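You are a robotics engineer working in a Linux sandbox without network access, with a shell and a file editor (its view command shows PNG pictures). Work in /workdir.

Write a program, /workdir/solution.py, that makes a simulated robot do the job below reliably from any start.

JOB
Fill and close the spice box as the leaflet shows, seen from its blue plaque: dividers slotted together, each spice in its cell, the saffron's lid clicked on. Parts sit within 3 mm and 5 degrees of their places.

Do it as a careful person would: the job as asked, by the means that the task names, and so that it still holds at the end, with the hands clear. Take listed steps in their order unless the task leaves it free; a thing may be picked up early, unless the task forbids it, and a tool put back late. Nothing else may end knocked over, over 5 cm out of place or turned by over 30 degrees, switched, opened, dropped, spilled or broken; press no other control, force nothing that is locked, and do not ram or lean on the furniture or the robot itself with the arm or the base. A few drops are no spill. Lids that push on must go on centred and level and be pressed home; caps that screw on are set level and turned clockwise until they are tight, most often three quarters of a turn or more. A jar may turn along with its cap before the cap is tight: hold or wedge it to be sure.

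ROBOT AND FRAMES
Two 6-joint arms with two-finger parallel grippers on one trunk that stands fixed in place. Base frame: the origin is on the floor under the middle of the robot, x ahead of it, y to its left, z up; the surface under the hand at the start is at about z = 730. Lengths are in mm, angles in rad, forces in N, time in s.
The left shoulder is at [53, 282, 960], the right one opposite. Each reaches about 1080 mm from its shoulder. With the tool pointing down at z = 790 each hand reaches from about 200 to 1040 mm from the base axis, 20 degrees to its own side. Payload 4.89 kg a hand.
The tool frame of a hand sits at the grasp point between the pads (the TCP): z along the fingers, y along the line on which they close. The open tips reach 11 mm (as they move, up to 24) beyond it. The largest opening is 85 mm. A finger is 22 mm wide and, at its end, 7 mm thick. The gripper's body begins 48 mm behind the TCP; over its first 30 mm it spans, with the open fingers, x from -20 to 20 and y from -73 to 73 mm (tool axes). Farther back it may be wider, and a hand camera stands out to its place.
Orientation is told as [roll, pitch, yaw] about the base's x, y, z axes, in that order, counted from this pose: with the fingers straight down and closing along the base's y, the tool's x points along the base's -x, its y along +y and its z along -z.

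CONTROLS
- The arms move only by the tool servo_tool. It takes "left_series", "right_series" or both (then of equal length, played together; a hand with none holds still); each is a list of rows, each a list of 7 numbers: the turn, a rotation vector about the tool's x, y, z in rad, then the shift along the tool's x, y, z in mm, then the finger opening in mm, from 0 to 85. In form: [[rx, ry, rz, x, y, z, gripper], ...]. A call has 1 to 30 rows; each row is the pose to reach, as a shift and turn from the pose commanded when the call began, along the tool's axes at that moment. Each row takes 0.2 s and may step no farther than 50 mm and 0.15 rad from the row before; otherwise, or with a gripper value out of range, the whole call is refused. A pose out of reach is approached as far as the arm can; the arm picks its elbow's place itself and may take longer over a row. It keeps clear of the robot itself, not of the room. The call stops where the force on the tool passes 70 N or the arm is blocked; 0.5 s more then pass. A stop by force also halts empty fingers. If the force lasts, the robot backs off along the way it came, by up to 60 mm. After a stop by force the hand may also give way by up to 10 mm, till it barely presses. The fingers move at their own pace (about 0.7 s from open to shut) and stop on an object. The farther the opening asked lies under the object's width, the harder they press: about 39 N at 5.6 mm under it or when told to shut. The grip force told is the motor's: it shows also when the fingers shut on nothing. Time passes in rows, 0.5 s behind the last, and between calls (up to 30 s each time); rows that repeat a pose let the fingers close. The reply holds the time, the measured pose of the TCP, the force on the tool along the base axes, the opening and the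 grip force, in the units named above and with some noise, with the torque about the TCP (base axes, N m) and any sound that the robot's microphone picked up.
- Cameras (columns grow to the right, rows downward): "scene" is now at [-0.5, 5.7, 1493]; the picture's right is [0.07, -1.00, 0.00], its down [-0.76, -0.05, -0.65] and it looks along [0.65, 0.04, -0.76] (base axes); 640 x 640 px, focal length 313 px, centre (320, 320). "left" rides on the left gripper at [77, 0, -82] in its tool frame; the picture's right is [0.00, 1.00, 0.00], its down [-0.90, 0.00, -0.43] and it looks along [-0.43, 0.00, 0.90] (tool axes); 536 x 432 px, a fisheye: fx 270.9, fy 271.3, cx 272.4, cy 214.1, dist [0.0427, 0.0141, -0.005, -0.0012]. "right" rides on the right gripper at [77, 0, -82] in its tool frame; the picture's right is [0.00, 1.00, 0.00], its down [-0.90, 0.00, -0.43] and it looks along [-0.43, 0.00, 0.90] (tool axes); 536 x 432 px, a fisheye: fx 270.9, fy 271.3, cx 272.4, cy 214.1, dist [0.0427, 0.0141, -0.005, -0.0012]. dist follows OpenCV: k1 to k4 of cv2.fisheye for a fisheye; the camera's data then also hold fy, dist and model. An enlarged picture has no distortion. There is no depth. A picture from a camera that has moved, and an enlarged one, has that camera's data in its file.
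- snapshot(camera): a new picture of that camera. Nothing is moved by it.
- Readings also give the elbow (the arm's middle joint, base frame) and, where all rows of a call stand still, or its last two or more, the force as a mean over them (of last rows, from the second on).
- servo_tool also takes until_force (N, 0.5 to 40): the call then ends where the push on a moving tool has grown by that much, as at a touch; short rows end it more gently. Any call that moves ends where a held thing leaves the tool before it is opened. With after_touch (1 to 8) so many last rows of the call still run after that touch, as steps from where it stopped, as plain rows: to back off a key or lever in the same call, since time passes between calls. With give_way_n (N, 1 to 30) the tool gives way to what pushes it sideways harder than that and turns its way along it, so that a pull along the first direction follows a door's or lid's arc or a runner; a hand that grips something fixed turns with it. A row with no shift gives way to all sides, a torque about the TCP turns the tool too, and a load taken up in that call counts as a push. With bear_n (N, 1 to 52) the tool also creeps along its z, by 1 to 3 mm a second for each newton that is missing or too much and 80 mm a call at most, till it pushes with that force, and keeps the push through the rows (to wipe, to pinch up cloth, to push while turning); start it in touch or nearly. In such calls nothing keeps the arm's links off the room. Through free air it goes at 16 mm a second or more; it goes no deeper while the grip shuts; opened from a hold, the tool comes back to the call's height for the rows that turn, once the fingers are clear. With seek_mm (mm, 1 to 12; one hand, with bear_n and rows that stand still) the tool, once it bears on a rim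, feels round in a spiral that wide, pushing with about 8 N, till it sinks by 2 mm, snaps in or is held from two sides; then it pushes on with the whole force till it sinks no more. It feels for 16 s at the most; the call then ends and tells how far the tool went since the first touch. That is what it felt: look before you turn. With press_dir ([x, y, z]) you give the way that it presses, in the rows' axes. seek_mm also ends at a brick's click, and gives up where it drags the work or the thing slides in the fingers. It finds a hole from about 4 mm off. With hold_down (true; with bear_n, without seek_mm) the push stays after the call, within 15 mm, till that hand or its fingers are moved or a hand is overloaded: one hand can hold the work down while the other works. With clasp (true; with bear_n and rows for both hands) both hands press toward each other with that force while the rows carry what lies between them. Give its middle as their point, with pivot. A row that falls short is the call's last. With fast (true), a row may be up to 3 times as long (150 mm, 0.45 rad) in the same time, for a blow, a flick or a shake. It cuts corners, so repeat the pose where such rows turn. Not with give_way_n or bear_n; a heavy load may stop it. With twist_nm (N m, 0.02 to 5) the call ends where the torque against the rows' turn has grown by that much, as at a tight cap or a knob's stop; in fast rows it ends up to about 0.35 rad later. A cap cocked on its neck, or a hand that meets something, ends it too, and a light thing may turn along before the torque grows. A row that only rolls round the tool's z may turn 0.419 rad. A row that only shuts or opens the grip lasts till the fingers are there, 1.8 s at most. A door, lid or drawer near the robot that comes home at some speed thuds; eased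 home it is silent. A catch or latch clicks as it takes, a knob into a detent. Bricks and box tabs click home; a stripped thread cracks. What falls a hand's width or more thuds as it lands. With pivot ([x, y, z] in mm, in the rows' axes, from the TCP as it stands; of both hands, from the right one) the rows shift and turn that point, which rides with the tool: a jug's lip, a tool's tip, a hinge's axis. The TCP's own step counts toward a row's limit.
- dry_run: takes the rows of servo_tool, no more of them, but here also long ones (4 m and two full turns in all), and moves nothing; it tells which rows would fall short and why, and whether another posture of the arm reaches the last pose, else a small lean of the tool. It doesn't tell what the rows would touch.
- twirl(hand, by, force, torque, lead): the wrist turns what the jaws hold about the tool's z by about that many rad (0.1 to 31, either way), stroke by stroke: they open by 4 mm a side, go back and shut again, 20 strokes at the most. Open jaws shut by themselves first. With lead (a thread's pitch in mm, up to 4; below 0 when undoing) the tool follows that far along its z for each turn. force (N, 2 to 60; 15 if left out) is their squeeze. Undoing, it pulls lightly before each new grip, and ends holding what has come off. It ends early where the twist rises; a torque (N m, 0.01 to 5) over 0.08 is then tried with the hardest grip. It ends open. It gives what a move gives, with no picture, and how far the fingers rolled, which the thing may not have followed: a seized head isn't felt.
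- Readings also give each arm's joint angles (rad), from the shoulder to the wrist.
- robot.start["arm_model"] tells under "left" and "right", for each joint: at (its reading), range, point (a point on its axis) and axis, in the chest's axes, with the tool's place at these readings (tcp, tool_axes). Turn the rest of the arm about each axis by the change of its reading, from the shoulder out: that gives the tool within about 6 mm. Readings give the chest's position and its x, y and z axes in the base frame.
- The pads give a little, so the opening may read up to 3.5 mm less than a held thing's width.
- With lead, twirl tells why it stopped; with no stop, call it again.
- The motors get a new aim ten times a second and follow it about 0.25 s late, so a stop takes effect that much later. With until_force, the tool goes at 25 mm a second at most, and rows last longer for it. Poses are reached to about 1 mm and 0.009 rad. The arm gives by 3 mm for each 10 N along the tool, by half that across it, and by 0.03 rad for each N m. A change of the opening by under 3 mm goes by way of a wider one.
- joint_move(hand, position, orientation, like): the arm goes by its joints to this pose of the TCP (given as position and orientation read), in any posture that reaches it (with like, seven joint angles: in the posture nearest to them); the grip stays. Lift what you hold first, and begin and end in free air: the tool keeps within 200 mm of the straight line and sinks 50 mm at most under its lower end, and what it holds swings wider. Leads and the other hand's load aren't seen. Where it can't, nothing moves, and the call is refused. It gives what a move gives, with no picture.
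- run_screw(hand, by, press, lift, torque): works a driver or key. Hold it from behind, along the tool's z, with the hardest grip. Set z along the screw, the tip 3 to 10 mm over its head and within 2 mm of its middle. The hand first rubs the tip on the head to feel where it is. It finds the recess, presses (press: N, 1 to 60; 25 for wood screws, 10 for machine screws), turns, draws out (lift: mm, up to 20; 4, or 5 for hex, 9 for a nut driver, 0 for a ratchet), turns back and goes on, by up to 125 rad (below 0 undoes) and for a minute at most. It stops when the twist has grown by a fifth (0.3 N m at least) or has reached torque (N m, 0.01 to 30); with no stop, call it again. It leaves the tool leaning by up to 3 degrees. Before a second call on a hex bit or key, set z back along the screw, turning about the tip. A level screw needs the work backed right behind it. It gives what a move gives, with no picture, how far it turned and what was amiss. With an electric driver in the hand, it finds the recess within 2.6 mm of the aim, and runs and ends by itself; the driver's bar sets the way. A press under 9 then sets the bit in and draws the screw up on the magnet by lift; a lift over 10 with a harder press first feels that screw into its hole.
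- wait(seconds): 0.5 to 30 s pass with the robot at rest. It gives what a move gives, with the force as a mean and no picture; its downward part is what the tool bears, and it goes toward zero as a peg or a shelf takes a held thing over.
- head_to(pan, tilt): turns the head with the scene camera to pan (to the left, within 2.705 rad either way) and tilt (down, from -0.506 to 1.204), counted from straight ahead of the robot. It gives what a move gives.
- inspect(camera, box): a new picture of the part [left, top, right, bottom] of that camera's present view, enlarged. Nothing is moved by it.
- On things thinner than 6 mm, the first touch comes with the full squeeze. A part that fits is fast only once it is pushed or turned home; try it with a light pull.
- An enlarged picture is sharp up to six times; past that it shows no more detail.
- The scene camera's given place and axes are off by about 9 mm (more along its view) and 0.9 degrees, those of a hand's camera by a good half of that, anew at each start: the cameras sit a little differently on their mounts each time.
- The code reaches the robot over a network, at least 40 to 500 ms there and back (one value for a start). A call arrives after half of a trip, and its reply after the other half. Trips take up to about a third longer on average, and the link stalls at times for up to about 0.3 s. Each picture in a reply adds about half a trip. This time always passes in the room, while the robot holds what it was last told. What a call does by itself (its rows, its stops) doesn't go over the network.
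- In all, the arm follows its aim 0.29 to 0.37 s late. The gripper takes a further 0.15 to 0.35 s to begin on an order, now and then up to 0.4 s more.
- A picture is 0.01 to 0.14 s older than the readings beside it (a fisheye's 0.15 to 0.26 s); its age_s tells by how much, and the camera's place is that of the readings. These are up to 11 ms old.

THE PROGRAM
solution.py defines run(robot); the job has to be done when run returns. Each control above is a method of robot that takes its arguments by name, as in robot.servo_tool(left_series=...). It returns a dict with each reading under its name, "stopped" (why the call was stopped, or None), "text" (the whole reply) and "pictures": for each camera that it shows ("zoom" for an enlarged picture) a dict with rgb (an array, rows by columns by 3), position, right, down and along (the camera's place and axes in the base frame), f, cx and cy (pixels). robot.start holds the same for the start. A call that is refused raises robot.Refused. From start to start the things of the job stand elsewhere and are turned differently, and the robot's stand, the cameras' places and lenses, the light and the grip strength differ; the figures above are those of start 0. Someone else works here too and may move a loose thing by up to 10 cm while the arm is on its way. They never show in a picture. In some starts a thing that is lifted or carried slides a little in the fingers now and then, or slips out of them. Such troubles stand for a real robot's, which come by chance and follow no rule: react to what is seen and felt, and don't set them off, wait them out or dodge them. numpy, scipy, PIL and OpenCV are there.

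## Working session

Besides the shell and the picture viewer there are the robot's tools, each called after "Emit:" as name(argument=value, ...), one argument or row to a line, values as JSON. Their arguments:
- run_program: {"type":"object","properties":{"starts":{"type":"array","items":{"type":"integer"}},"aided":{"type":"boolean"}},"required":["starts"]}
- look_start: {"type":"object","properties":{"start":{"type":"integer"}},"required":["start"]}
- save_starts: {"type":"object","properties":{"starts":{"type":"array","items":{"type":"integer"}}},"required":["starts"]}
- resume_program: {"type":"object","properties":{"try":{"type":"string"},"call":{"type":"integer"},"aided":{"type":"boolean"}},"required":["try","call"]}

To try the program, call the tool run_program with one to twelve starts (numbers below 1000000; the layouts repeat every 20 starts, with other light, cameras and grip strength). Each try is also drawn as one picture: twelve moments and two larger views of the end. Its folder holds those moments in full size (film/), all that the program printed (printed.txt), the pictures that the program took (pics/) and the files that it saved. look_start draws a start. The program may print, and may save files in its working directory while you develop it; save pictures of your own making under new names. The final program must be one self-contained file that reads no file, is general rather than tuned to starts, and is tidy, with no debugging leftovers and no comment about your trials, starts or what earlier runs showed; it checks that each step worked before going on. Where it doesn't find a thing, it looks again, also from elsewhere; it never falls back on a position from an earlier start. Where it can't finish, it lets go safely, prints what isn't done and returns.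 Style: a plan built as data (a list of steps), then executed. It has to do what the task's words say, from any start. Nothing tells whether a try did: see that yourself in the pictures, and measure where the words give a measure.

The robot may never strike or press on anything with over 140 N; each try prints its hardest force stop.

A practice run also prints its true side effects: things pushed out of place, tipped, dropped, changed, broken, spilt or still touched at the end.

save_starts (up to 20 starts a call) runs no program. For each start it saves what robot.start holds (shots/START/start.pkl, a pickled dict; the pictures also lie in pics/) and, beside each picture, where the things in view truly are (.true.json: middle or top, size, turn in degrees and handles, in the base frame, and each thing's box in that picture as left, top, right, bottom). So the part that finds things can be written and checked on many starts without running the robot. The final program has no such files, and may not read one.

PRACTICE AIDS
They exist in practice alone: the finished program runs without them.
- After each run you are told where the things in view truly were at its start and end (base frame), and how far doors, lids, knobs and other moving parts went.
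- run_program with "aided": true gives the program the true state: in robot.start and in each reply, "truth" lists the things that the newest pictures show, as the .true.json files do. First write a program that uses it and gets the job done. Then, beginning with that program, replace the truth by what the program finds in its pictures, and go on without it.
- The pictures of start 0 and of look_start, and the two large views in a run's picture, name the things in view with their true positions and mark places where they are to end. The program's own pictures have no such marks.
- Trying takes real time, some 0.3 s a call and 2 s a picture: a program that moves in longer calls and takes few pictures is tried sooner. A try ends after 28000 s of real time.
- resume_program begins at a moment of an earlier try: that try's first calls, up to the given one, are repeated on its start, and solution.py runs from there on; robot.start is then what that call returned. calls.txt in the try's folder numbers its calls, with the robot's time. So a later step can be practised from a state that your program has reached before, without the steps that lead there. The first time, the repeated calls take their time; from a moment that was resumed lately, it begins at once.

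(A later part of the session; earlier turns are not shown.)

Emit:
run_program(
  starts=[60,61,62,64,66,70],
  aided=true,
)

```text
start 60: the program ran to its end; ended at 793 s after 382 calls; force stops 0; side effects: none; picture: runs/025_start60/film.png
truly, at the start (base frame, mm): spice box middle [619.0, 70.0, 748.0], turned -90.0 degrees; dark divider middle [423.0, 343.0, 750.0], turned -129.0 degrees; dark divider middle [447.0, 324.0, 750.0], turned -129.0 degrees; pale divider middle [470.0, 306.0, 750.0], turned -129.0 degrees; pale divider middle [494.0, 287.0, 750.0], turned -129.0 degrees; turmeric cup middle [597.0, -240.0, 753.0], turned 123.0 degrees; chilli cup middle [594.0, -316.0, 753.0], turned 83.0 degrees; cumin cup middle [446.0, -164.0, 753.0], turned 38.0 degrees; cardamom cup middle [544.0, -104.0, 753.0], turned -25.0 degrees; saffron cup middle [498.0, -242.0, 753.0], turned -6.0 degrees; salt cup middle [725.0, -103.0, 753.0], turned 179.0 degrees; nigella cup middle [445.0, 117.0, 753.0], turned 5.0 degrees; rose petal cup middle [766.0, 175.0, 753.0], turned -20.0 degrees; sumac cup middle [672.0, -174.0, 753.0], turned -5.0 degrees; spice box lid middle [810.0, 358.0, 761.0], turned -87.0 degrees; saffron cup lid middle [718.0, -289.0, 736.0], turned 111.0 degrees
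truly, at the end (base frame, mm): spice box middle [620.0, 69.0, 748.0], turned -90.0 degrees; dark divider middle [650.0, 69.0, 752.0], turned -90.0 degrees; dark divider middle [591.0, 69.0, 752.0], turned -90.0 degrees; pale divider middle [620.0, 99.0, 752.0], turned -180.0 degrees; pale divider middle [620.0, 39.0, 752.0], turned -180.0 degrees; turmeric cup middle [553.0, -199.0, 753.0], turned 120.0 degrees; chilli cup middle [514.0, -127.0, 753.0], turned 58.0 degrees; cumin cup middle [624.0, 69.0, 772.0], turned 47.0 degrees; cardamom cup middle [561.0, 10.0, 772.0], turned 8.0 degrees; saffron cup middle [486.0, -230.0, 753.0], turned -12.0 degrees; salt cup middle [624.0, -62.0, 754.0], turned 180.0 degrees; nigella cup middle [565.0, 133.0, 761.0], turned 1.0 degrees; rose petal cup middle [690.0, 274.0, 753.0], turned 15.0 degrees; sumac cup middle [624.0, 14.0, 761.0], turned 0.0 degrees; spice box lid middle [810.0, 358.0, 761.0], turned -87.0 degrees; saffron cup lid middle [642.0, -288.0, 736.0], turned 110.0 degrees
sumac [([624.0, 14.0, 761.0], 90)]
rose [([690.0, 274.0, 753.0], 180)]
nigella [([575.0, 82.0, 790.0], 0)]
salt [([623.0, -61.0, 754.0], 90)]
saffron [([486.0, -230.0, 753.0], 0)]
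cardamom [([561.0, 10.0, 771.0], 43)]
cumin [([624.0, 69.0, 772.0], 43)]
chilli [([514.0, -127.0, 753.0], 180)]
drop turmeric: the turmeric is not where it should be
cap [([642.0, -288.0, 736.0], 0)]
The box is filled and closed.

start 61: the program ran to its end; ended at 770 s after 401 calls; force stops 0; side effects: none; picture: runs/025_start61/film.png
truly, at the start (base frame, mm): spice box middle [658.0, 77.0, 748.0], turned -86.0 degrees; dark divider middle [601.0, 347.0, 750.0], turned -110.0 degrees; dark divider middle [629.0, 337.0, 750.0], turned -110.0 degrees; pale divider middle [657.0, 327.0, 750.0], turned -110.0 degrees; pale divider middle [686.0, 316.0, 750.0], turned -110.0 degrees; turmeric cup middle [490.0, -159.0, 753.0], turned 152.0 degrees; chilli cup middle [813.0, -126.0, 753.0], turned 100.0 degrees; cumin cup middle [728.0, -263.0, 753.0], turned -58.0 degrees; cardamom cup middle [630.0, -217.0, 753.0], turned 111.0 degrees; saffron cup middle [626.0, -93.0, 753.0], turned 96.0 degrees; salt cup middle [478.0, -68.0, 753.0], turned 153.0 degrees; nigella cup middle [497.0, 122.0, 753.0], turned -89.0 degrees; rose petal cup middle [421.0, -246.0, 753.0], turned -179.0 degrees; sumac cup middle [716.0, -134.0, 753.0], turned -180.0 degrees; spice box lid middle [864.0, 354.0, 761.0], turned -10.0 degrees; saffron cup lid middle [825.0, 69.0, 736.0], turned -67.0 degrees
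truly, at the end (base frame, mm): spice box middle [658.0, 80.0, 748.0], turned -85.0 degrees; dark divider middle [689.0, 82.0, 752.0], turned 95.0 degrees; dark divider middle [629.0, 78.0, 752.0], turned 94.0 degrees; pale divider middle [656.0, 110.0, 752.0], turned -175.0 degrees; pale divider middle [661.0, 50.0, 752.0], turned -175.0 degrees; turmeric cup middle [552.0, -111.0, 753.0], turned 134.0 degrees; chilli cup middle [768.0, -108.0, 753.0], turned 105.0 degrees; cumin cup middle [640.0, -50.0, 753.0], turned -70.0 degrees; cardamom cup middle [618.0, -135.0, 753.0], turned 102.0 degrees; saffron cup middle [597.0, 138.0, 772.0], turned 34.0 degrees; salt cup middle [597.0, 73.0, 772.0], turned 122.0 degrees; nigella cup middle [656.0, 82.0, 760.0], turned -110.0 degrees; rose petal cup middle [368.0, -299.0, 753.0], turned -177.0 degrees; sumac cup middle [664.0, 20.0, 772.0], turned 153.0 degrees; spice box lid middle [864.0, 354.0, 761.0], turned -10.0 degrees; saffron cup lid middle [659.0, 71.0, 784.0], turned -69.0 degrees
sumac [([666.0, 24.0, 774.0], 47)]
drop rose: the rose is not where it should be
nigella [([656.0, 79.0, 760.0], 0)]
salt [([616.0, 47.0, 790.0], 0)]
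saffron [([597.0, 138.0, 772.0], 131)]
cardamom [([618.0, -135.0, 753.0], 0)]
cumin [([640.0, -50.0, 753.0], 0)]
chilli [([768.0, -108.0, 753.0], 0)]
turmeric [([552.0, -111.0, 753.0], 0)]
cap [([659.0, 71.0, 784.0], 23)]
The box is filled and closed.

start 62: the program ran to its end; ended at 822 s after 391 calls; force stops 0; side effects: none; picture: runs/025_start62/film.png
truly, at the start (base frame, mm): spice box middle [509.0, 26.0, 748.0], turned -119.0 degrees; dark divider middle [571.0, 335.0, 750.0], turned -106.0 degrees; dark divider middle [600.0, 327.0, 750.0], turned -106.0 degrees; pale divider middle [629.0, 318.0, 750.0], turned -106.0 degrees; pale divider middle [658.0, 310.0, 750.0], turned -106.0 degrees; turmeric cup middle [817.0, -175.0, 753.0], turned 34.0 degrees; chilli cup middle [777.0, -44.0, 753.0], turned 138.0 degrees; cumin cup middle [706.0, 68.0, 753.0], turned -34.0 degrees; cardamom cup middle [726.0, -129.0, 753.0], turned -1.0 degrees; saffron cup middle [786.0, 42.0, 753.0], turned 78.0 degrees; salt cup middle [629.0, -226.0, 753.0], turned -24.0 degrees; nigella cup middle [728.0, -199.0, 753.0], turned -13.0 degrees; rose petal cup middle [713.0, 169.0, 753.0], turned -144.0 degrees; sumac cup middle [441.0, -300.0, 753.0], turned -105.0 degrees; spice box lid middle [887.0, 358.0, 761.0], turned -81.0 degrees; saffron cup lid middle [835.0, 132.0, 736.0], turned -89.0 degrees
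truly, at the end (base frame, mm): spice box middle [509.0, 25.0, 748.0], turned -119.0 degrees; dark divider middle [535.0, 10.0, 752.0], turned -119.0 degrees; dark divider middle [484.0, 39.0, 752.0], turned -119.0 degrees; pale divider middle [523.0, 50.0, 752.0], turned 151.0 degrees; pale divider middle [495.0, -1.0, 752.0], turned 151.0 degrees; turmeric cup middle [599.0, -242.0, 753.0], turned -13.0 degrees; chilli cup middle [632.0, -44.0, 799.0], turned 140.0 degrees; cumin cup middle [700.0, 67.0, 753.0], turned -32.0 degrees; cardamom cup middle [601.0, -132.0, 753.0], turned -9.0 degrees; saffron cup middle [618.0, -37.0, 753.0], turned -157.0 degrees; salt cup middle [531.0, -53.0, 772.0], turned -20.0 degrees; nigella cup middle [700.0, -185.0, 753.0], turned -12.0 degrees; rose petal cup middle [640.0, 163.0, 753.0], turned -153.0 degrees; sumac cup middle [437.0, -277.0, 753.0], turned -94.0 degrees; spice box lid middle [887.0, 358.0, 761.0], turned -81.0 degrees; saffron cup lid middle [598.0, 108.0, 753.0], turned 11.0 degrees
sumac [([437.0, -277.0, 753.0], 0)]
rose [([640.0, 163.0, 753.0], 0)]
nigella [([700.0, -185.0, 753.0], 0)]
salt [([531.0, -53.0, 772.0], 48)]
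saffron [([617.0, -37.0, 753.0], 180)]
cardamom [([601.0, -132.0, 753.0], 0)]
cumin [([700.0, 67.0, 753.0], 0)]
chilli [([632.0, -44.0, 799.0], 0)]
turmeric [([599.0, -242.0, 753.0], 180)]
cap [([598.0, 108.0, 753.0], 137)]
The box is filled and closed.

start 64: the program ran to its end; ended at 909 s after 408 calls; force stops 0; side effects: none; picture: runs/025_start64/film.png
truly, at the start (base frame, mm): spice box middle [574.0, 117.0, 748.0], turned -91.0 degrees; dark divider middle [444.0, 338.0, 750.0], turned -59.0 degrees; dark divider middle [470.0, 354.0, 750.0], turned -59.0 degrees; pale divider middle [496.0, 369.0, 750.0], turned -59.0 degrees; pale divider middle [521.0, 384.0, 750.0], turned -59.0 degrees; turmeric cup middle [612.0, -132.0, 753.0], turned -12.0 degrees; chilli cup middle [524.0, -45.0, 753.0], turned -28.0 degrees; cumin cup middle [337.0, -174.0, 753.0], turned -179.0 degrees; cardamom cup middle [270.0, 44.0, 753.0], turned -76.0 degrees; saffron cup middle [724.0, -224.0, 753.0], turned 84.0 degrees; salt cup middle [640.0, -46.0, 753.0], turned -94.0 degrees; nigella cup middle [513.0, -152.0, 753.0], turned -109.0 degrees; rose petal cup middle [422.0, 76.0, 753.0], turned 60.0 degrees; sumac cup middle [529.0, -256.0, 753.0], turned -43.0 degrees; spice box lid middle [821.0, 360.0, 761.0], turned 98.0 degrees; saffron cup lid middle [728.0, 48.0, 736.0], turned 95.0 degrees
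truly, at the end (base frame, mm): spice box middle [572.0, 113.0, 748.0], turned -91.0 degrees; dark divider middle [602.0, 113.0, 752.0], turned 89.0 degrees; dark divider middle [543.0, 114.0, 752.0], turned 89.0 degrees; pale divider middle [574.0, 143.0, 752.0], turned -1.0 degrees; pale divider middle [572.0, 83.0, 752.0], turned -1.0 degrees; turmeric cup middle [747.0, -43.0, 754.0], turned 38.0 degrees; chilli cup middle [571.0, 58.0, 761.0], turned 0.0 degrees; cumin cup middle [390.0, -143.0, 753.0], turned -170.0 degrees; cardamom cup middle [447.0, 80.0, 753.0], turned -66.0 degrees; saffron cup middle [624.0, -226.0, 753.0], turned 72.0 degrees; salt cup middle [631.0, 55.0, 761.0], turned -90.0 degrees; nigella cup middle [574.0, 114.0, 772.0], turned -49.0 degrees; rose petal cup middle [511.0, 113.0, 772.0], turned 73.0 degrees; sumac cup middle [620.0, -18.0, 754.0], turned -123.0 degrees; spice box lid middle [821.0, 360.0, 761.0], turned 98.0 degrees; saffron cup lid middle [622.0, 45.0, 783.0], turned 102.0 degrees
sumac [([583.0, -75.0, 754.0], 90)]
rose [([511.0, 113.0, 772.0], 48)]
nigella [([573.0, 113.0, 772.0], 44)]
salt [([631.0, 55.0, 761.0], 90)]
saffron [([624.0, -226.0, 753.0], 0)]
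cardamom [([447.0, 80.0, 753.0], 0)]
cumin [([390.0, -143.0, 753.0], 0)]
chilli [([574.0, 58.0, 761.0], 90)]
turmeric [([747.0, -43.0, 754.0], 90)]
cap [([622.0, 45.0, 783.0], 24)]
The box is filled and closed.

start 66: the program ran to its end; ended at 875 s after 407 calls; force stops 0; side effects: none; picture: runs/025_start66/film.png
truly, at the start (base frame, mm): spice box middle [431.0, 189.0, 748.0], turned 3.0 degrees; dark divider middle [457.0, 423.0, 750.0], turned -73.0 degrees; dark divider middle [485.0, 432.0, 750.0], turned -73.0 degrees; pale divider middle [514.0, 441.0, 750.0], turned -73.0 degrees; pale divider middle [543.0, 449.0, 750.0], turned -73.0 degrees; turmeric cup middle [545.0, 15.0, 753.0], turned 145.0 degrees; chilli cup middle [446.0, 13.0, 753.0], turned 93.0 degrees; cumin cup middle [735.0, -137.0, 753.0], turned 9.0 degrees; cardamom cup middle [711.0, 250.0, 753.0], turned -5.0 degrees; saffron cup middle [784.0, -227.0, 753.0], turned 41.0 degrees; salt cup middle [635.0, 47.0, 753.0], turned 55.0 degrees; nigella cup middle [637.0, 154.0, 753.0], turned -71.0 degrees; rose petal cup middle [724.0, 124.0, 753.0], turned -9.0 degrees; sumac cup middle [491.0, -172.0, 753.0], turned -42.0 degrees; spice box lid middle [822.0, 437.0, 761.0], turned -130.0 degrees; saffron cup lid middle [740.0, 35.0, 736.0], turned 149.0 degrees
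truly, at the end (base frame, mm): spice box middle [431.0, 190.0, 748.0], turned 3.0 degrees; dark divider middle [429.0, 221.0, 752.0], turned 3.0 degrees; dark divider middle [432.0, 161.0, 752.0], turned 3.0 degrees; pale divider middle [402.0, 189.0, 752.0], turned -87.0 degrees; pale divider middle [459.0, 193.0, 752.0], turned -87.0 degrees; turmeric cup middle [368.0, 188.0, 761.0], turned 93.0 degrees; chilli cup middle [431.0, 187.0, 761.0], turned 3.0 degrees; cumin cup middle [642.0, -137.0, 753.0], turned 16.0 degrees; cardamom cup middle [484.0, 253.0, 772.0], turned -12.0 degrees; saffron cup middle [562.0, -229.0, 753.0], turned 38.0 degrees; salt cup middle [493.0, 138.0, 771.0], turned 85.0 degrees; nigella cup middle [580.0, 171.0, 753.0], turned -57.0 degrees; rose petal cup middle [677.0, 84.0, 754.0], turned 28.0 degrees; sumac cup middle [494.0, -158.0, 753.0], turned -39.0 degrees; spice box lid middle [822.0, 437.0, 761.0], turned -130.0 degrees; saffron cup lid middle [620.0, 38.0, 736.0], turned 144.0 degrees
sumac [([494.0, -158.0, 753.0], 0)]
rose [([672.0, 81.0, 754.0], 90)]
nigella [([580.0, 171.0, 753.0], 0)]
salt [([493.0, 138.0, 771.0], 43)]
saffron [([562.0, -229.0, 753.0], 0)]
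cardamom [([484.0, 253.0, 772.0], 48)]
cumin [([642.0, -137.0, 753.0], 0)]
chilli [([432.0, 188.0, 761.0], 90)]
turmeric [([368.0, 188.0, 761.0], 90)]
cap [([620.0, 38.0, 736.0], 0)]
The box is filled and closed.

start 70: the program ran to its end; ended at 827 s after 403 calls; force stops 0; side effects: none; picture: runs/025_start70/film.png
truly, at the start (base frame, mm): spice box middle [518.0, 79.0, 748.0], turned -52.0 degrees; dark divider middle [568.0, 350.0, 750.0], turned -102.0 degrees; dark divider middle [597.0, 344.0, 750.0], turned -102.0 degrees; pale divider middle [627.0, 338.0, 750.0], turned -102.0 degrees; pale divider middle [656.0, 331.0, 750.0], turned -102.0 degrees; turmeric cup middle [529.0, -157.0, 753.0], turned -163.0 degrees; chilli cup middle [417.0, -200.0, 753.0], turned -25.0 degrees; cumin cup middle [744.0, -204.0, 753.0], turned -153.0 degrees; cardamom cup middle [615.0, -231.0, 753.0], turned -8.0 degrees; saffron cup middle [867.0, -322.0, 753.0], turned 163.0 degrees; salt cup middle [659.0, -144.0, 753.0], turned 151.0 degrees; nigella cup middle [512.0, -241.0, 753.0], turned 13.0 degrees; rose petal cup middle [759.0, -100.0, 753.0], turned 96.0 degrees; sumac cup middle [777.0, -302.0, 753.0], turned -24.0 degrees; spice box lid middle [850.0, 335.0, 761.0], turned -98.0 degrees; saffron cup lid middle [717.0, 24.0, 736.0], turned -54.0 degrees
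truly, at the end (base frame, mm): spice box middle [517.0, 80.0, 748.0], turned -53.0 degrees; dark divider middle [541.0, 98.0, 752.0], turned 127.0 degrees; dark divider middle [494.0, 62.0, 752.0], turned 127.0 degrees; pale divider middle [499.0, 104.0, 752.0], turned -143.0 degrees; pale divider middle [535.0, 57.0, 752.0], turned -143.0 degrees; turmeric cup middle [517.0, 64.0, 806.0], turned -110.0 degrees; chilli cup middle [393.0, -65.0, 754.0], turned -103.0 degrees; cumin cup middle [615.0, -148.0, 754.0], turned 37.0 degrees; cardamom cup middle [614.0, -228.0, 753.0], turned 0.0 degrees; saffron cup middle [759.0, -321.0, 753.0], turned 167.0 degrees; salt cup middle [516.0, 81.0, 760.0], turned 136.0 degrees; nigella cup middle [509.0, -229.0, 753.0], turned 13.0 degrees; rose petal cup middle [493.0, -86.0, 753.0], turned 108.0 degrees; sumac cup middle [572.0, -280.0, 753.0], turned -29.0 degrees; spice box lid middle [850.0, 335.0, 761.0], turned -98.0 degrees; saffron cup lid middle [666.0, 34.0, 736.0], turned -59.0 degrees
sumac [([572.0, -280.0, 753.0], 0)]
rose [([493.0, -86.0, 753.0], 0)]
nigella [([509.0, -229.0, 753.0], 0)]
salt [([516.0, 81.0, 760.0], 0)]
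saffron [([759.0, -321.0, 753.0], 0)]
cardamom [([613.0, -227.0, 753.0], 0)]
cumin [([615.0, -148.0, 754.0], 90)]
chilli [([393.0, -65.0, 754.0], 90)]
turmeric [([517.0, 64.0, 806.0], 0)]
cap [([666.0, 34.0, 736.0], 0)]
The box is filled and closed.
```

```bash
cd /workdir && wc -l src/*.py && cat dev/build.py && cat src/a_head.py src/b_view.py
```

```text
   78 src/a_head.py
  196 src/b_view.py
  281 src/c_find.py
  306 src/c_loose.py
  223 src/d_hand.py
  810 src/e_job.py
 1894 total
import sys,glob,re
src=''.join(open(f).read() for f in sorted(glob.glob('/workdir/src/*.py')))
if len(sys.argv)>1 and sys.argv[1]=='final':
    src=''.join(l for l in src.splitlines(True) if not l.lstrip().startswith('dbg('))
else:
    src+=open('/workdir/dev/harness.py').read()
    for f in sys.argv[1:]: src+=open(f).read()
compile(src,'solution.py','exec')
open('/workdir/solution.py','w').write(src)
"""Fill and close the masala box with two arms, guided by the hand cameras and by touch.

Lengths are in mm, angles in rad, forces in N.  The left hand fits the dividers and the
box lid, the right hand the cups and the saffron's lid.  PLAN, at the end, lists the steps.
"""
from collections import namedtuple
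from itertools import combinations, product

import cv2
import numpy as np
from scipy.ndimage import gaussian_filter1d, map_coordinates, maximum_filter, uniform_filter1d
from scipy.optimize import least_squares
from scipy.spatial.transform import Rotation

# ---------------------------------------------------------------- the parts

TABLE = 730.0
BOX_HALF, BOX_WALL = 99.3, TABLE + 30.7
LIP_HALF, BOX_TOP = 93.7, TABLE + 37.0
BOX_INSIDE, BOX_FLOOR = 86.5, TABLE + 7.0
PLAQUE_HALF = 26.0
GROOVE, CELL = 29.4, 59.1
DIVIDER_HALF, DIVIDER_THICK, DIVIDER_HIGH = 89.6, 5.0, 30.0
RACK_TOP, RACK_PITCH = TABLE + 35.0, 30.0
CUP_WIDE, CUP_RIM, CUP_HIGH = 48.6, 23.7, 46.0
CAP_RADIUS, CAP_HIGH, CAP_OVER = 27.0, 12.0, 3.0
LID_HALF, LID_HIGH, KNOB_HIGH, KNOB_WIDE = 99.3, 38.8, 62.0, 26.5

# ---------------------------------------------------------------- geometry

UP = np.array([0.0, 0.0, 1.0])
TOOL_DOWN = np.diag([-1.0, 1.0, -1.0])
CAMERA_AT = np.array([77.0, 0.0, -82.0])
CAMERA_AXES = Rotation.from_matrix(
    np.array([[0, 1, 0], [-0.9022, 0, -0.4314], [-0.4314, 0, 0.9022]]).T).as_matrix()


def turn(vector):
    return Rotation.from_rotvec(vector).as_matrix()


def turn_vector(matrix):
    return Rotation.from_matrix(matrix).as_rotvec()


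def tool_axes(yaw, pitch=0.0, roll=0.0):
    return Rotation.from_euler("xyz", [roll, pitch, yaw]).as_matrix() @ TOOL_DOWN


def heading(angle):
    return np.array([np.cos(angle), np.sin(angle), 0.0])


def wrap(angle, period=2 * np.pi):
    return (angle + period / 2) % period - period / 2


def at_height(place, z):
    return np.array([place[0], place[1], z])


def apart(a, b):
    return float(np.hypot(a[0] - b[0], a[1] - b[1]))


def unit(vectors):
    return vectors / np.maximum(np.linalg.norm(vectors, axis=-1, keepdims=True), 1e-9)


def ramp(value, zero, one):
    return np.clip((value - zero) / (one - zero), 0.0, 1.0)


def fingertip(opening):
    """How far the fingertips reach beyond the TCP."""
    return float(np.interp(opening, [0, 25, 50, 62, 72, 85], [24.2, 23.8, 21.0, 18.6, 15.8, 11.0]))


# ---------------------------------------------------------------- pictures

class View:
    """A hand camera's picture with the poses of the tool and of the camera."""

    def __init__(self, picture, opening, mount):
        self.picture, self.opening = picture, opening
        self.rgb = picture["rgb"].astype(np.float32)
        given = np.stack([picture["right"], picture["down"], picture["along"]], 1)
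        self.given_axes = Rotation.from_matrix(given).as_matrix()
        self.tool_axes = self.given_axes @ CAMERA_AXES.T
        self.set_mount(mount)
        pixels = self.rgb[::4, ::4].reshape(-1, 3)
        light = pixels.min(1)
        self.white = np.median(pixels[light >= np.percentile(light, 75)], 0) + 1.0

    def set_mount(self, mount):
        """mount: the camera's shift and turn on the hand, then the table's offset in height."""
        given_at = np.asarray(self.picture["position"], float) - mount[6] * UP
        self.tool_at = given_at - self.tool_axes @ CAMERA_AT
        self.at = given_at + self.given_axes @ mount[:3]
        self.axes = self.given_axes @ turn(mount[3:6])

    def project(self, points):
        lens = self.picture
        ray = (points - self.at) @ self.axes
        if "dist" in lens:
            side = np.maximum(np.hypot(ray[..., 0], ray[..., 1]), 1e-9)
            angle = np.minimum(np.arctan2(side, ray[..., 2]), 1.5)
            scale = angle * np.polyval([*lens["dist"][::-1], 1.0], angle ** 2) / side
        else:
            scale = 1.0 / np.maximum(ray[..., 2], 1e-3)
        focal = np.array([lens["f"], lens.get("fy", lens["f"])])
        return ray[..., :2] * scale[..., None] * focal + [lens["cx"], lens["cy"]]

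    def rays(self, pixels):
        """The directions of pixels of an enlarged picture."""
        lens = self.picture
        return unit(np.insert((pixels - [lens["cx"], lens["cy"]]) / lens["f"], 2, 1.0, -1) @ self.axes.T)

    def sees(self, points, margin=2.0):
        """Which points lie in the picture and are not behind the gripper."""
        pixel = self.project(points)
        rows, columns = self.rgb.shape[:2]
        seen = ((pixel > 3) & (pixel < [columns - 4, rows - 4])).all(-1)
        if "dist" in self.picture:
            seen &= np.linalg.norm(pixel - [columns / 2, rows / 2], axis=-1) < 285
        eye = (self.at - self.tool_at) @ self.tool_axes
        ray = (points - self.at) @ self.tool_axes
        for x in (13.0, 0.0, -13.0):
            share = (x - eye[0]) / np.minimum(ray[..., 0], -1e-6)
            side = np.abs(eye[1] + share * ray[..., 1]) - self.opening / 2
            depth = eye[2] + share * ray[..., 2]
            back = fingertip(self.opening) - depth
            finger = (back > -margin) & (side > -margin) & ((side < 9 + margin + 0.6 * back) | (back > 30))
            seen &= ~((share < 1) & (finger | (depth < -40)))
        return seen

    def colours(self, points):
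        pixel = self.project(points).astype(np.float32).reshape(-1, points.shape[-2], 2)
        found = cv2.remap(self.rgb, pixel[..., 0], pixel[..., 1], cv2.INTER_LINEAR,
                          borderMode=cv2.BORDER_REPLICATE)
        return found.reshape(points.shape) / self.white


class Grid:
    """A level patch of points, onto which pictures are laid as seen from straight above."""

    def __init__(self, middle, half, z, step):
        half = np.broadcast_to(half, 2)
        xs, ys = (middle[k] + np.arange(-half[k], half[k] + step / 2, step) for k in (0, 1))
        self.points = np.stack([*np.meshgrid(xs, ys, indexing="ij"),
                                np.full((len(xs), len(ys)), z)], -1)
        self.step = step

    def blend(self, views, feature, margin=6.0):
        """The weighted mean of a feature over the views, and the sum of the weights."""
        total, weights = 0.0, 0.0
        for view in views:
            steep = -unit(self.points - view.at)[..., 2]
            weight = (view.sees(self.points, margin) * steep ** 6).astype(np.float32)
            value = feature(view.colours(self.points))
            total = total + value * (weight if value.ndim == 2 else weight[..., None])
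            weights = weights + weight
        safe = np.maximum(weights, 1e-6)
        return total / (safe if total.ndim == 2 else safe[..., None]), weights

    def kernel(self, reach, angle=0.0):
        """Coordinates along and across a heading, over a square that reaches so far."""
        steps = int(reach / self.step)
        x, y = np.mgrid[-steps:steps + 1, -steps:steps + 1] * self.step
        return x * np.cos(angle) + y * np.sin(angle), y * np.cos(angle) - x * np.sin(angle)

    def peaks(self, score, spacing, least, most):
        size = int(spacing / self.step) | 1
        found = np.argwhere((score == maximum_filter(score, size)) & (score > least))
        return sorted(map(tuple, found), key=lambda cell: -score[cell])[:most]


def average(image, mask):
    """The mean of an image under a mask laid on each of its cells."""
    kernel = mask.astype(np.float32) / np.abs(mask).sum()
    return cv2.filter2D(image.astype(np.float32), -1, kernel, borderType=cv2.BORDER_CONSTANT)


def brightness(colour):
    return colour.mean(-1)


def any_change(colour):
    """A feature of three parts, whose change counts whichever way it goes."""
    return np.sqrt(colour)


def warmth(colour):
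    return (colour[..., 0] - colour[..., 2]) / (colour[..., 0] + colour[..., 2] + 0.1)


def shade(colour):
    """Red against green, green against blue and brightness, each as a logarithm."""
    logs = np.log(colour + 0.05)
    return np.stack([logs[..., 0] - logs[..., 1], logs[..., 1] - logs[..., 2],
                     np.log(brightness(colour) + 0.05)], -1)


def red_wood(colour):
    red, yellow, light = np.moveaxis(shade(colour), -1, 0)
    return ramp(red, 0.06, 0.16) * ramp(red - yellow, -0.04, 0.04) * ramp(light, -0.1, -0.3)


def off_wood(colour):
    """Rises from wood to the table, whether that is lit or in shadow."""
    return np.clip(colour[..., 2], 0.3, 0.6) - np.clip(warmth(colour), 0.04, 0.2)


def blueness(colour):
    return ramp((colour[..., 2] - colour[..., 0]) / (colour[..., 2] + colour[..., 0] + 0.1), 0.12, 0.28)


def find_edges(view, points, along, outward, reach, feature, blur=0.7):
    """Seek the steepest rise of a feature across an outline, within reach (mm) of each point.

    Gives the pixels found, the outline's normals in the picture and the heights of the rises.
    """
    pixel = view.project(points)
    tangent = unit(view.project(points + along) - pixel)
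    normal = tangent[:, ::-1] * [-1, 1]
    per_mm = ((view.project(points + outward) - pixel) * normal).sum(1)
    normal *= np.sign(per_mm)[:, None]
    scale = np.median(view.picture["f"] / np.linalg.norm(points - view.at, axis=1))
    reach = max(reach * scale, 1.5)
    offsets = np.arange(-reach - 4 * blur, reach + 4 * blur, 0.25)
    spots = (pixel[:, None, None] + offsets[:, None, None] * normal[:, None, None]
             + np.array([-1.0, 0.0, 1.0])[:, None] * tangent[:, None, None])
    colour = np.stack([map_coordinates(view.rgb[..., k], [spots[..., 1], spots[..., 0]], order=1,
                                       mode="nearest") for k in range(3)], -1).mean(2) / view.white
    slope = gaussian_filter1d(feature(colour), 4 * blur, axis=1, order=1, mode="nearest") * 10 * blur
    if slope.ndim == 3:
        slope = np.linalg.norm(slope, axis=-1)
    best = np.where(np.abs(offsets) <= reach, slope, -np.inf).argmax(1)
    before, peak, after = (slope[np.arange(len(best)), best + k] for k in (-1, 0, 1))
    true_peak = (peak >= before) & (peak >= after)
    shift = offsets[best] + 0.125 * (before - after) / np.minimum(before - 2 * peak + after, -1e-9) * true_peak
    return pixel + shift[:, None] * normal, normal, peak * true_peak


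def fit_outline(views, outline, start, passes, prior=None):
    """Fit the parameters of a model to edges in the pictures.

    outline(view, parameters) gives points, their tangents and their outward normals (zero where a
    point is of no use); passes lists (reach, feature, least rise).  Gives the parameters and, for
    each view, which points were in sight and which of them lie on an edge.
    """
    values = np.array(start, float)
    for reach, feature, least in passes:
        found = []
        for view in views:
            points, along, outward = outline(view, values)
            pixel, normal, rise = find_edges(view, points, along, outward, reach, feature)
            seen = view.sees(points) & outward.any(1)
            found.append((pixel, normal, seen, seen & (rise > least)))

        def misses(trial):
            return [((view.project(outline(view, trial)[0]) - pixel) * normal).sum(1)
                    for view, (pixel, normal, _, _) in zip(views, found)]

        def residuals(trial):
            used = [miss[edge] for miss, (_, _, _, edge) in zip(misses(trial), found)]
            return np.concatenate(used + [0.01 * (trial - start), prior(trial) if prior else []])

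        values = least_squares(residuals, values, loss="cauchy", f_scale=0.4 * max(reach, 1.0),
                               x_scale="jac", max_nfev=25).x
    return values, [(seen, edge & (np.abs(miss) < 0.9))
                    for miss, (_, _, seen, edge) in zip(misses(values), found)]
```

```bash
cd /workdir && cat src/c_find.py
```

```text
# ---------------------------------------------------------------- finding the parts

# edges: the radii that show from close by; depth: how far down the fingers take it
Disc = namedtuple("Disc", "shade radius edges high wide depth")
DISCS = {name: Disc(seen, CUP_RIM, (23.05, 24.75), CUP_HIGH, CUP_WIDE, 13.0) for name, seen in {
    "turmeric": (0.25, 1.22, -0.27), "chilli": (0.94, 0.13, -0.70), "cumin": (0.25, 0.35, -0.81),
    "cardamom": (-0.25, 0.59, -0.60), "saffron": (0.69, 0.71, -0.41), "salt": (0.0, 0.0, 0.14),
    "nigella": (0.01, -0.03, -1.12), "rose": (0.61, -0.28, -0.26), "sumac": (0.43, -0.33, -0.88)}.items()}
DISCS["cap"] = Disc((0.61, 0.77, -0.40), CAP_RADIUS, (CAP_RADIUS,), CAP_HIGH, 2 * CAP_RADIUS, 9.0)
BOX_PROFILE = ((BOX_HALF, 0.3), (BOX_HALF, BOX_WALL - TABLE), (LIP_HALF, BOX_TOP - TABLE))
LID_PROFILE = ((LID_HALF, 0.3), (LID_HALF, LID_HIGH))
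DIVIDER_PASSES = ((1.8, any_change, 0.02), (0.8, any_change, 0.02))
WOOD_PASSES = ((7.0, off_wood, 0.08), (3.0, off_wood, 0.08), (1.2, brightness, 0.06), (0.8, brightness, 0.06))


def square_outline(view, foot, axes, profile, gap=0.0):
    """The silhouette of a square, stepped part; gap leaves out the middle of the side at -x.

    A side seen at a grazing angle mirrors the table, so that its outline is of no use.
    """
    eye = (view.at - foot) @ axes
    spread = np.linspace(-88, 88, 36)
    points, along, outward = [], [], []
    for side in range(4):
        normal, tangent = heading(side * np.pi / 2), heading((side + 1) * np.pi / 2)
        half, height = max(profile, key=lambda step: (step[0] - eye @ normal) / (eye[2] - step[1]))
        steps = spread[np.abs(spread) > gap] if side == 2 else spread
        points.append(half * normal + height * UP + steps[:, None] * tangent)
        along.append(np.tile(tangent, (len(steps), 1)))
        grazing = 0.0 < (eye @ normal - half) / eye[2] < 0.4
        outward.append(np.tile(normal * (not grazing), (len(steps), 1)))
    points, along, outward = (np.concatenate(part) @ axes.T for part in (points, along, outward))
    return foot + points, along, outward


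def box_outline(view, box):
    return square_outline(view, at_height(box, TABLE), turn(box[2] * UP), BOX_PROFILE, PLAQUE_HALF + 8)


def support(marks):
    """The share of an outline's visible points that lie on an edge."""
    return sum(edge.sum() for _, edge in marks) / max(sum(seen.sum() for seen, _ in marks), 1)


def fit_box(view, guess):
    """The box near a guess, as x, y and yaw; None unless enough of it shows, lengthwise and across."""
    place, marks = max((fit_outline([view], box_outline, guess, passes)
                        for passes in (WOOD_PASSES, ((3.0, brightness, 0.06),) + WOOD_PASSES[2:])),
                       key=lambda fit: support(fit[1]))
    facing = box_outline(view, place)[2][marks[0][1]] @ heading(place[2])
    sides = min((np.abs(facing) > 0.5).sum(), (np.abs(facing) < 0.5).sum())
    dbg('   square', place, support(marks), sides)
    return place if support(marks) > 0.5 and sides >= 12 else None


def fit_lid(views, top, axes, in_hand=False):
    """The lid near a guess: the share of its outline that shows, the middle of its top and its axes.

    It may lean; between the fingers, which close along its y, only about that axis.
    """
    def placed(change):
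        return top + axes @ change[:3], axes @ turn(change[3:])

    def outline(view, change):
        middle, turned = placed(change)
        return square_outline(view, middle - LID_HIGH * turned[:, 2], turned, LID_PROFILE)

    stiffness = [0.05, 1.0, 0.05, 300, 10, 2] if in_hand else [0.05, 0.05, 0.05, 10, 10, 2]
    change, marks = max((fit_outline(views, outline, np.zeros(6), passes, lambda change: change * stiffness)
                         for passes in (WOOD_PASSES[1:], ((12.0, off_wood, 0.08),) + WOOD_PASSES)),
                        key=lambda fit: support(fit[1]))
    dbg('   lid', change, support(marks))
    return support(marks), *placed(change)


def find_square(views, middle, half, glass=None):
    """Roughly where a wooden frame is, as x, y and yaw (of any of its sides); else None.

    glass tells the lid, through which the table shows, from the empty box.
    """
    grid = Grid(middle, np.add(half, 140), BOX_WALL, 3.0)
    wood, weight = grid.blend(views, red_wood)
    seen = weight > 0.003
    best, best_yaw = np.full(wood.shape, -1.0), np.zeros(wood.shape)
    for yaw in np.radians(np.arange(0, 90, 3)):
        ring = np.maximum(*np.abs(grid.kernel(160, yaw)))
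        rim, around, inside = (
            average(wood * seen, mask) / np.maximum(average(seen, mask), 0.55)
            for mask in ((ring > 86) & (ring < 99), (ring > 104) & (ring < 116), (ring > 30) & (ring < 70)))
        score = rim - 0.7 * around
        if glass is not None:
            score -= ramp(inside, 0.1, 0.4) if glass else ramp(inside, 0.25, 0.05)
        best_yaw[score > best] = yaw
        best = np.maximum(best, score)
    within = (np.abs(grid.points[..., :2] - middle[:2]) <= half).all(-1)
    for cell in grid.peaks(best * within, 100, 0.45, 1):
        dbg('   find_square', glass, grid.points[cell], best[cell])
        return np.array([*grid.points[cell][:2], best_yaw[cell]])
    return None


def face_plaque(views, box):
    """The box with its yaw set to the gaze of someone in front of the plaque; None if unclear."""
    blue = []
    for quarter in range(4):
        ahead, left = heading(box[2] + quarter * np.pi / 2), heading(box[2] + (quarter + 1) * np.pi / 2)
        depth, side = np.meshgrid(np.arange(88.0, 112.0), np.arange(-20.0, 21.0, 4), indexing="ij")
        points = at_height(box, BOX_WALL) - depth[..., None] * ahead + side[..., None] * left
        blue.append(sum((blueness(view.colours(points)) * view.sees(points)).mean(1).sum() for view in views))
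    second, first = np.argsort(blue)[-2:]
    if blue[first] < 1.5 or blue[second] > 0.4 * blue[first]:
        return None
    return np.array([box[0], box[1], wrap(box[2] + first * np.pi / 2)])


def pale_wood(colour):
    red, yellow, light = np.moveaxis(shade(colour), -1, 0)
    return ramp(yellow, 0.08, 0.2) * ramp(red - yellow, 0.1, 0.0) * ramp(light, -0.85, -0.45)


def darkness(colour):
    return ramp(brightness(colour), 0.62, 0.3)


def find_rack(views, middle, half):
    """Roughly where the full rack is: x, y and the heading from its dark to its pale dividers."""
    grid = Grid(middle, np.add(half, 120), RACK_TOP, 2.0)
    pale, dark, filled = (grid.blend(views, feature)[0] for feature in (
        pale_wood, darkness, lambda colour: np.maximum(darkness(colour), ramp(warmth(colour), 0.05, 0.12))))
    best, best_yaw = np.full(pale.shape, -1.0), np.zeros(pale.shape)
    for yaw in np.radians(np.arange(0, 180, 3)):
        across, along = grid.kernel(130, yaw)
        bar = np.abs(along) < DIVIDER_HALF
        ends = (np.abs(np.abs(along) - DIVIDER_HALF - 14) < 6) & (np.abs(across) < 50)
        clutter = average(filled, ends)
        for way in (1, -1):
            def near(slots, way=way, across=across, bar=bar):
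                return bar & (np.min([np.abs(way * across - RACK_PITCH * k) for k in slots], 0) < 3.5)
            ridges = average(pale, near((0.5, 1.5)) * 3.0 - near((0.0, 1.0, 2.0)) * 2.0) * 2
            score = np.minimum(ridges, 0.5) + 0.5 * average(dark, near((-0.5, -1.5))) - 0.5 * clutter
            best_yaw[score > best] = yaw + (way < 0) * np.pi
            best = np.maximum(best, score)
    for cell in grid.peaks(best, 100, 0.3, 1):
        return np.array([*grid.points[cell][:2], wrap(best_yaw[cell])])
    return None


def roundness(views, grid, radius):
    """For each cell, how well the pictures show a circle of this radius around it (up to 1)."""
    x, y = grid.kernel(radius + 4)
    ring = np.exp(-0.5 * ((np.hypot(x, y) - radius) / grid.step) ** 2)
    angle = 2 * np.arctan2(y, x)
    total, weights = 0.0, 1e-3
    for view in views:
        seen = view.sees(grid.points, 4.0)
        image = cv2.GaussianBlur(np.sqrt(view.colours(grid.points)).astype(np.float32), (0, 0), 0.7)
        down, right = (np.gradient(image, grid.step, axis=k) for k in (0, 1))
        xx, yy, xy = (cv2.GaussianBlur((a * b).sum(-1), (0, 0), 0.8)
                      for a, b in ((down, down), (right, right), (down, right)))
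        energy = (xx + yy + 0.0004 / grid.step) / np.maximum(seen, 1e-6)
        score = (average((xx - yy) / energy, ring * np.cos(angle))
                 + average(2 * xy / energy, ring * np.sin(angle))) * 2 / np.pi
        weight = (average(seen, ring) > 0.97) * unit(grid.points - view.at)[..., 2] ** 4
        total, weights = total + score * weight, weights + weight
    return total / weights


def disc_shade(views, place):
    """The shade of the disc at a place, from the view that looks most steeply on it."""
    points = Grid(place, 11, place[2], 2.0).points
    clear = [view for view in views if view.sees(points).all()]
    if not clear:
        return np.full(3, 9.0)
    view = min(clear, key=lambda view: unit(place - view.at)[2])
    return shade(np.median(view.colours(points).reshape(-1, 3), 0))


def has_shade(seen, disc):
    """Whether a shade is that of a disc, and no other spice's is clearly nearer."""
    def gap(other):
        return np.linalg.norm(np.subtract(seen, other.shade) * [1.0, 1.0, 0.45])

    return gap(disc) < min(0.3, min(map(gap, DISCS.values())) + 0.12)


def round_places(views, middle, half, z, radius):
    """Where circles show at one height: a list of (roundness, place, shade), the roundest first."""
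    grid = Grid(middle, np.add(half, radius + 6), z, 1.25)
    score = roundness(views, grid, radius)
    return [(score[cell], grid.points[cell], disc_shade(views, grid.points[cell]))
            for cell in grid.peaks(score, 60, 0.3, 40)]


def circle_outline(_, circle):
    angles = np.linspace(0, 2 * np.pi, 72, endpoint=False)
    outward = np.stack([np.cos(angles), np.sin(angles), 0 * angles], 1)
    return circle[:3] + circle[3] * outward, np.cross(UP, outward), outward


def fit_disc(views, place, disc):
    """The middle of a disc's upper face, or None; its height is measured if there are several views."""
    ring = circle_outline(None, np.append(place, disc.radius))[0]
    clear = sorted((view for view in views if view.sees(ring).mean() > 0.8),
                   key=lambda view: unit(place - view.at)[2])[:3]
    if len(clear) < min(len(views), 2):
        return None
    stiff = 0.05 if len(views) > 1 else 30.0
    circle, marks = fit_outline(clear, circle_outline, [*place, disc.radius],
                                ((3.0, any_change, 0.03), (1.2, any_change, 0.03)),
                                lambda circle: [stiff * (circle[2] - place[2])])
    shares = sorted(support([mark]) for mark in marks)
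    dbg('   disc', circle, shares)
    return circle[:3] if abs(circle[3] - disc.radius) < 1.7 and min(shares[-2:]) > (0.55 if len(views) > 1 else 0.4) else None


def find_disc(views, circles, disc):
    """The first of the round places that proves to be this disc; else None."""
    for _, place, seen in circles:
        top = fit_disc(views, place, disc) if has_shade(seen, disc) else None
        if top is not None and abs(top[2] - place[2]) < 7:
            return at_height(top, TABLE + disc.high) if abs(top[2] - TABLE - disc.high) < 5 else top
    return None


def centre_disc(view, guess, disc, reach):
    """The middle of a disc's top to a fraction of a mm, from an enlarged view; None if not within reach."""
    grid = Grid(guess, disc.radius + reach + 4, guess[2], 0.3)
    score = np.mean([roundness([view], grid, radius) for radius in disc.edges], 0)
    score[np.linalg.norm(grid.points - guess, axis=-1) > reach] = 0.0
    dbg('   centre', guess, grid.points.reshape(-1, 3)[score.argmax()] - guess, score.max())
    return grid.points.reshape(-1, 3)[score.argmax()] if score.max() > 0.4 else None


def divider_outline(top, axes, thick=DIVIDER_THICK):
    """The edges of a divider's upper face, which runs along the x of its axes."""
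    steps = np.concatenate([np.linspace(-87, -35, 14), np.linspace(-24, 24, 12), np.linspace(35, 87, 14)])
    x, y = np.eye(3)[:2]
    points, along, outward = [], [], []
    for way in (1, -1):
        points += [step * x + way * thick / 2 * y for step in steps]
        along += [x] * len(steps)
        outward += [way * y] * len(steps)
    for way in (1, -1):
        points += [way * DIVIDER_HALF * x + step * y for step in np.linspace(-1.2, 1.2, 5)]
        along += [y] * 5
        outward += [way * x] * 5
    return top + np.array(points) @ axes.T, np.array(along) @ axes.T, np.array(outward) @ axes.T


def find_divider(view, guess, is_pale, reach=11.0):
    """A standing divider's top near a guess, both as x, y, z and yaw, from a view along it; or None."""
    def edges(middle, yaw, steps, offsets, axis):
        points = middle + steps[:, None, None] * heading(yaw) + offsets[:, None] * heading(yaw + np.pi / 2)
        slope = gaussian_filter1d(any_change(view.colours(points)), 2.0, axis=axis, order=1)
        return ramp(np.linalg.norm(slope, axis=-1) * view.sees(points), 0.002, 0.012)

    offsets, width = np.arange(-reach - 4, reach + 4.1, 0.25), int(4 * DIVIDER_THICK)
    lines = []
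    for yaw in guess[3] + np.radians(np.arange(-6, 6.1, 0.4)):
        rise = edges(guess[:3], yaw, np.arange(-84.0, 85.0, 2.0), offsets, 1).mean(0)
        pair = np.sqrt(rise[:-width] * rise[width:])
        lines.append((pair.max(), yaw, offsets[pair.argmax()] + DIVIDER_THICK / 2))
    score, yaw, aside = max(lines)
    middle = guess[:3] + aside * heading(yaw + np.pi / 2)
    steps = np.arange(-135.0, 135.1, 0.25)
    sides = edges(middle, yaw, steps, np.arange(-5, 5.1, 0.25), 1)
    sides = np.minimum(sides[:, 7:14].max(1), sides[:, 27:34].max(1))
    ends = maximum_filter(edges(middle, yaw, steps, np.linspace(-1.5, 1.5, 5), 0).mean(1), 9)
    beyond = np.abs(steps) - DIVIDER_HALF
    fits = sum(np.convolve(evidence, mask / mask.sum(), "same") * weight for evidence, mask, weight in (
        (sides, beyond < 0, 2.0), (sides, np.abs(beyond + 6) < 5, 1.0), (sides, np.abs(beyond - 6) < 5, -1.0),
        (ends, np.abs(beyond) < 0.2, 1.0)))
    middle = middle + steps[fits.argmax()] * heading(yaw)
    place, marks = fit_outline([view], lambda _, top: divider_outline(top[:3], turn(top[3] * UP), top[4]),
                               [*middle, yaw, DIVIDER_THICK], DIVIDER_PASSES)
    light = shade(np.median(view.colours(divider_outline(place[:3], turn(place[3] * UP), 0.0)[0]), 0))[2]
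    dbg('   divider fit', place, score, fits.max(), support(marks), light)
    clear = score > 0.5 and fits.max() > 2.4 and support(marks) > 0.5
    return place[:4] if clear and (light > -0.57) == is_pale else None
```

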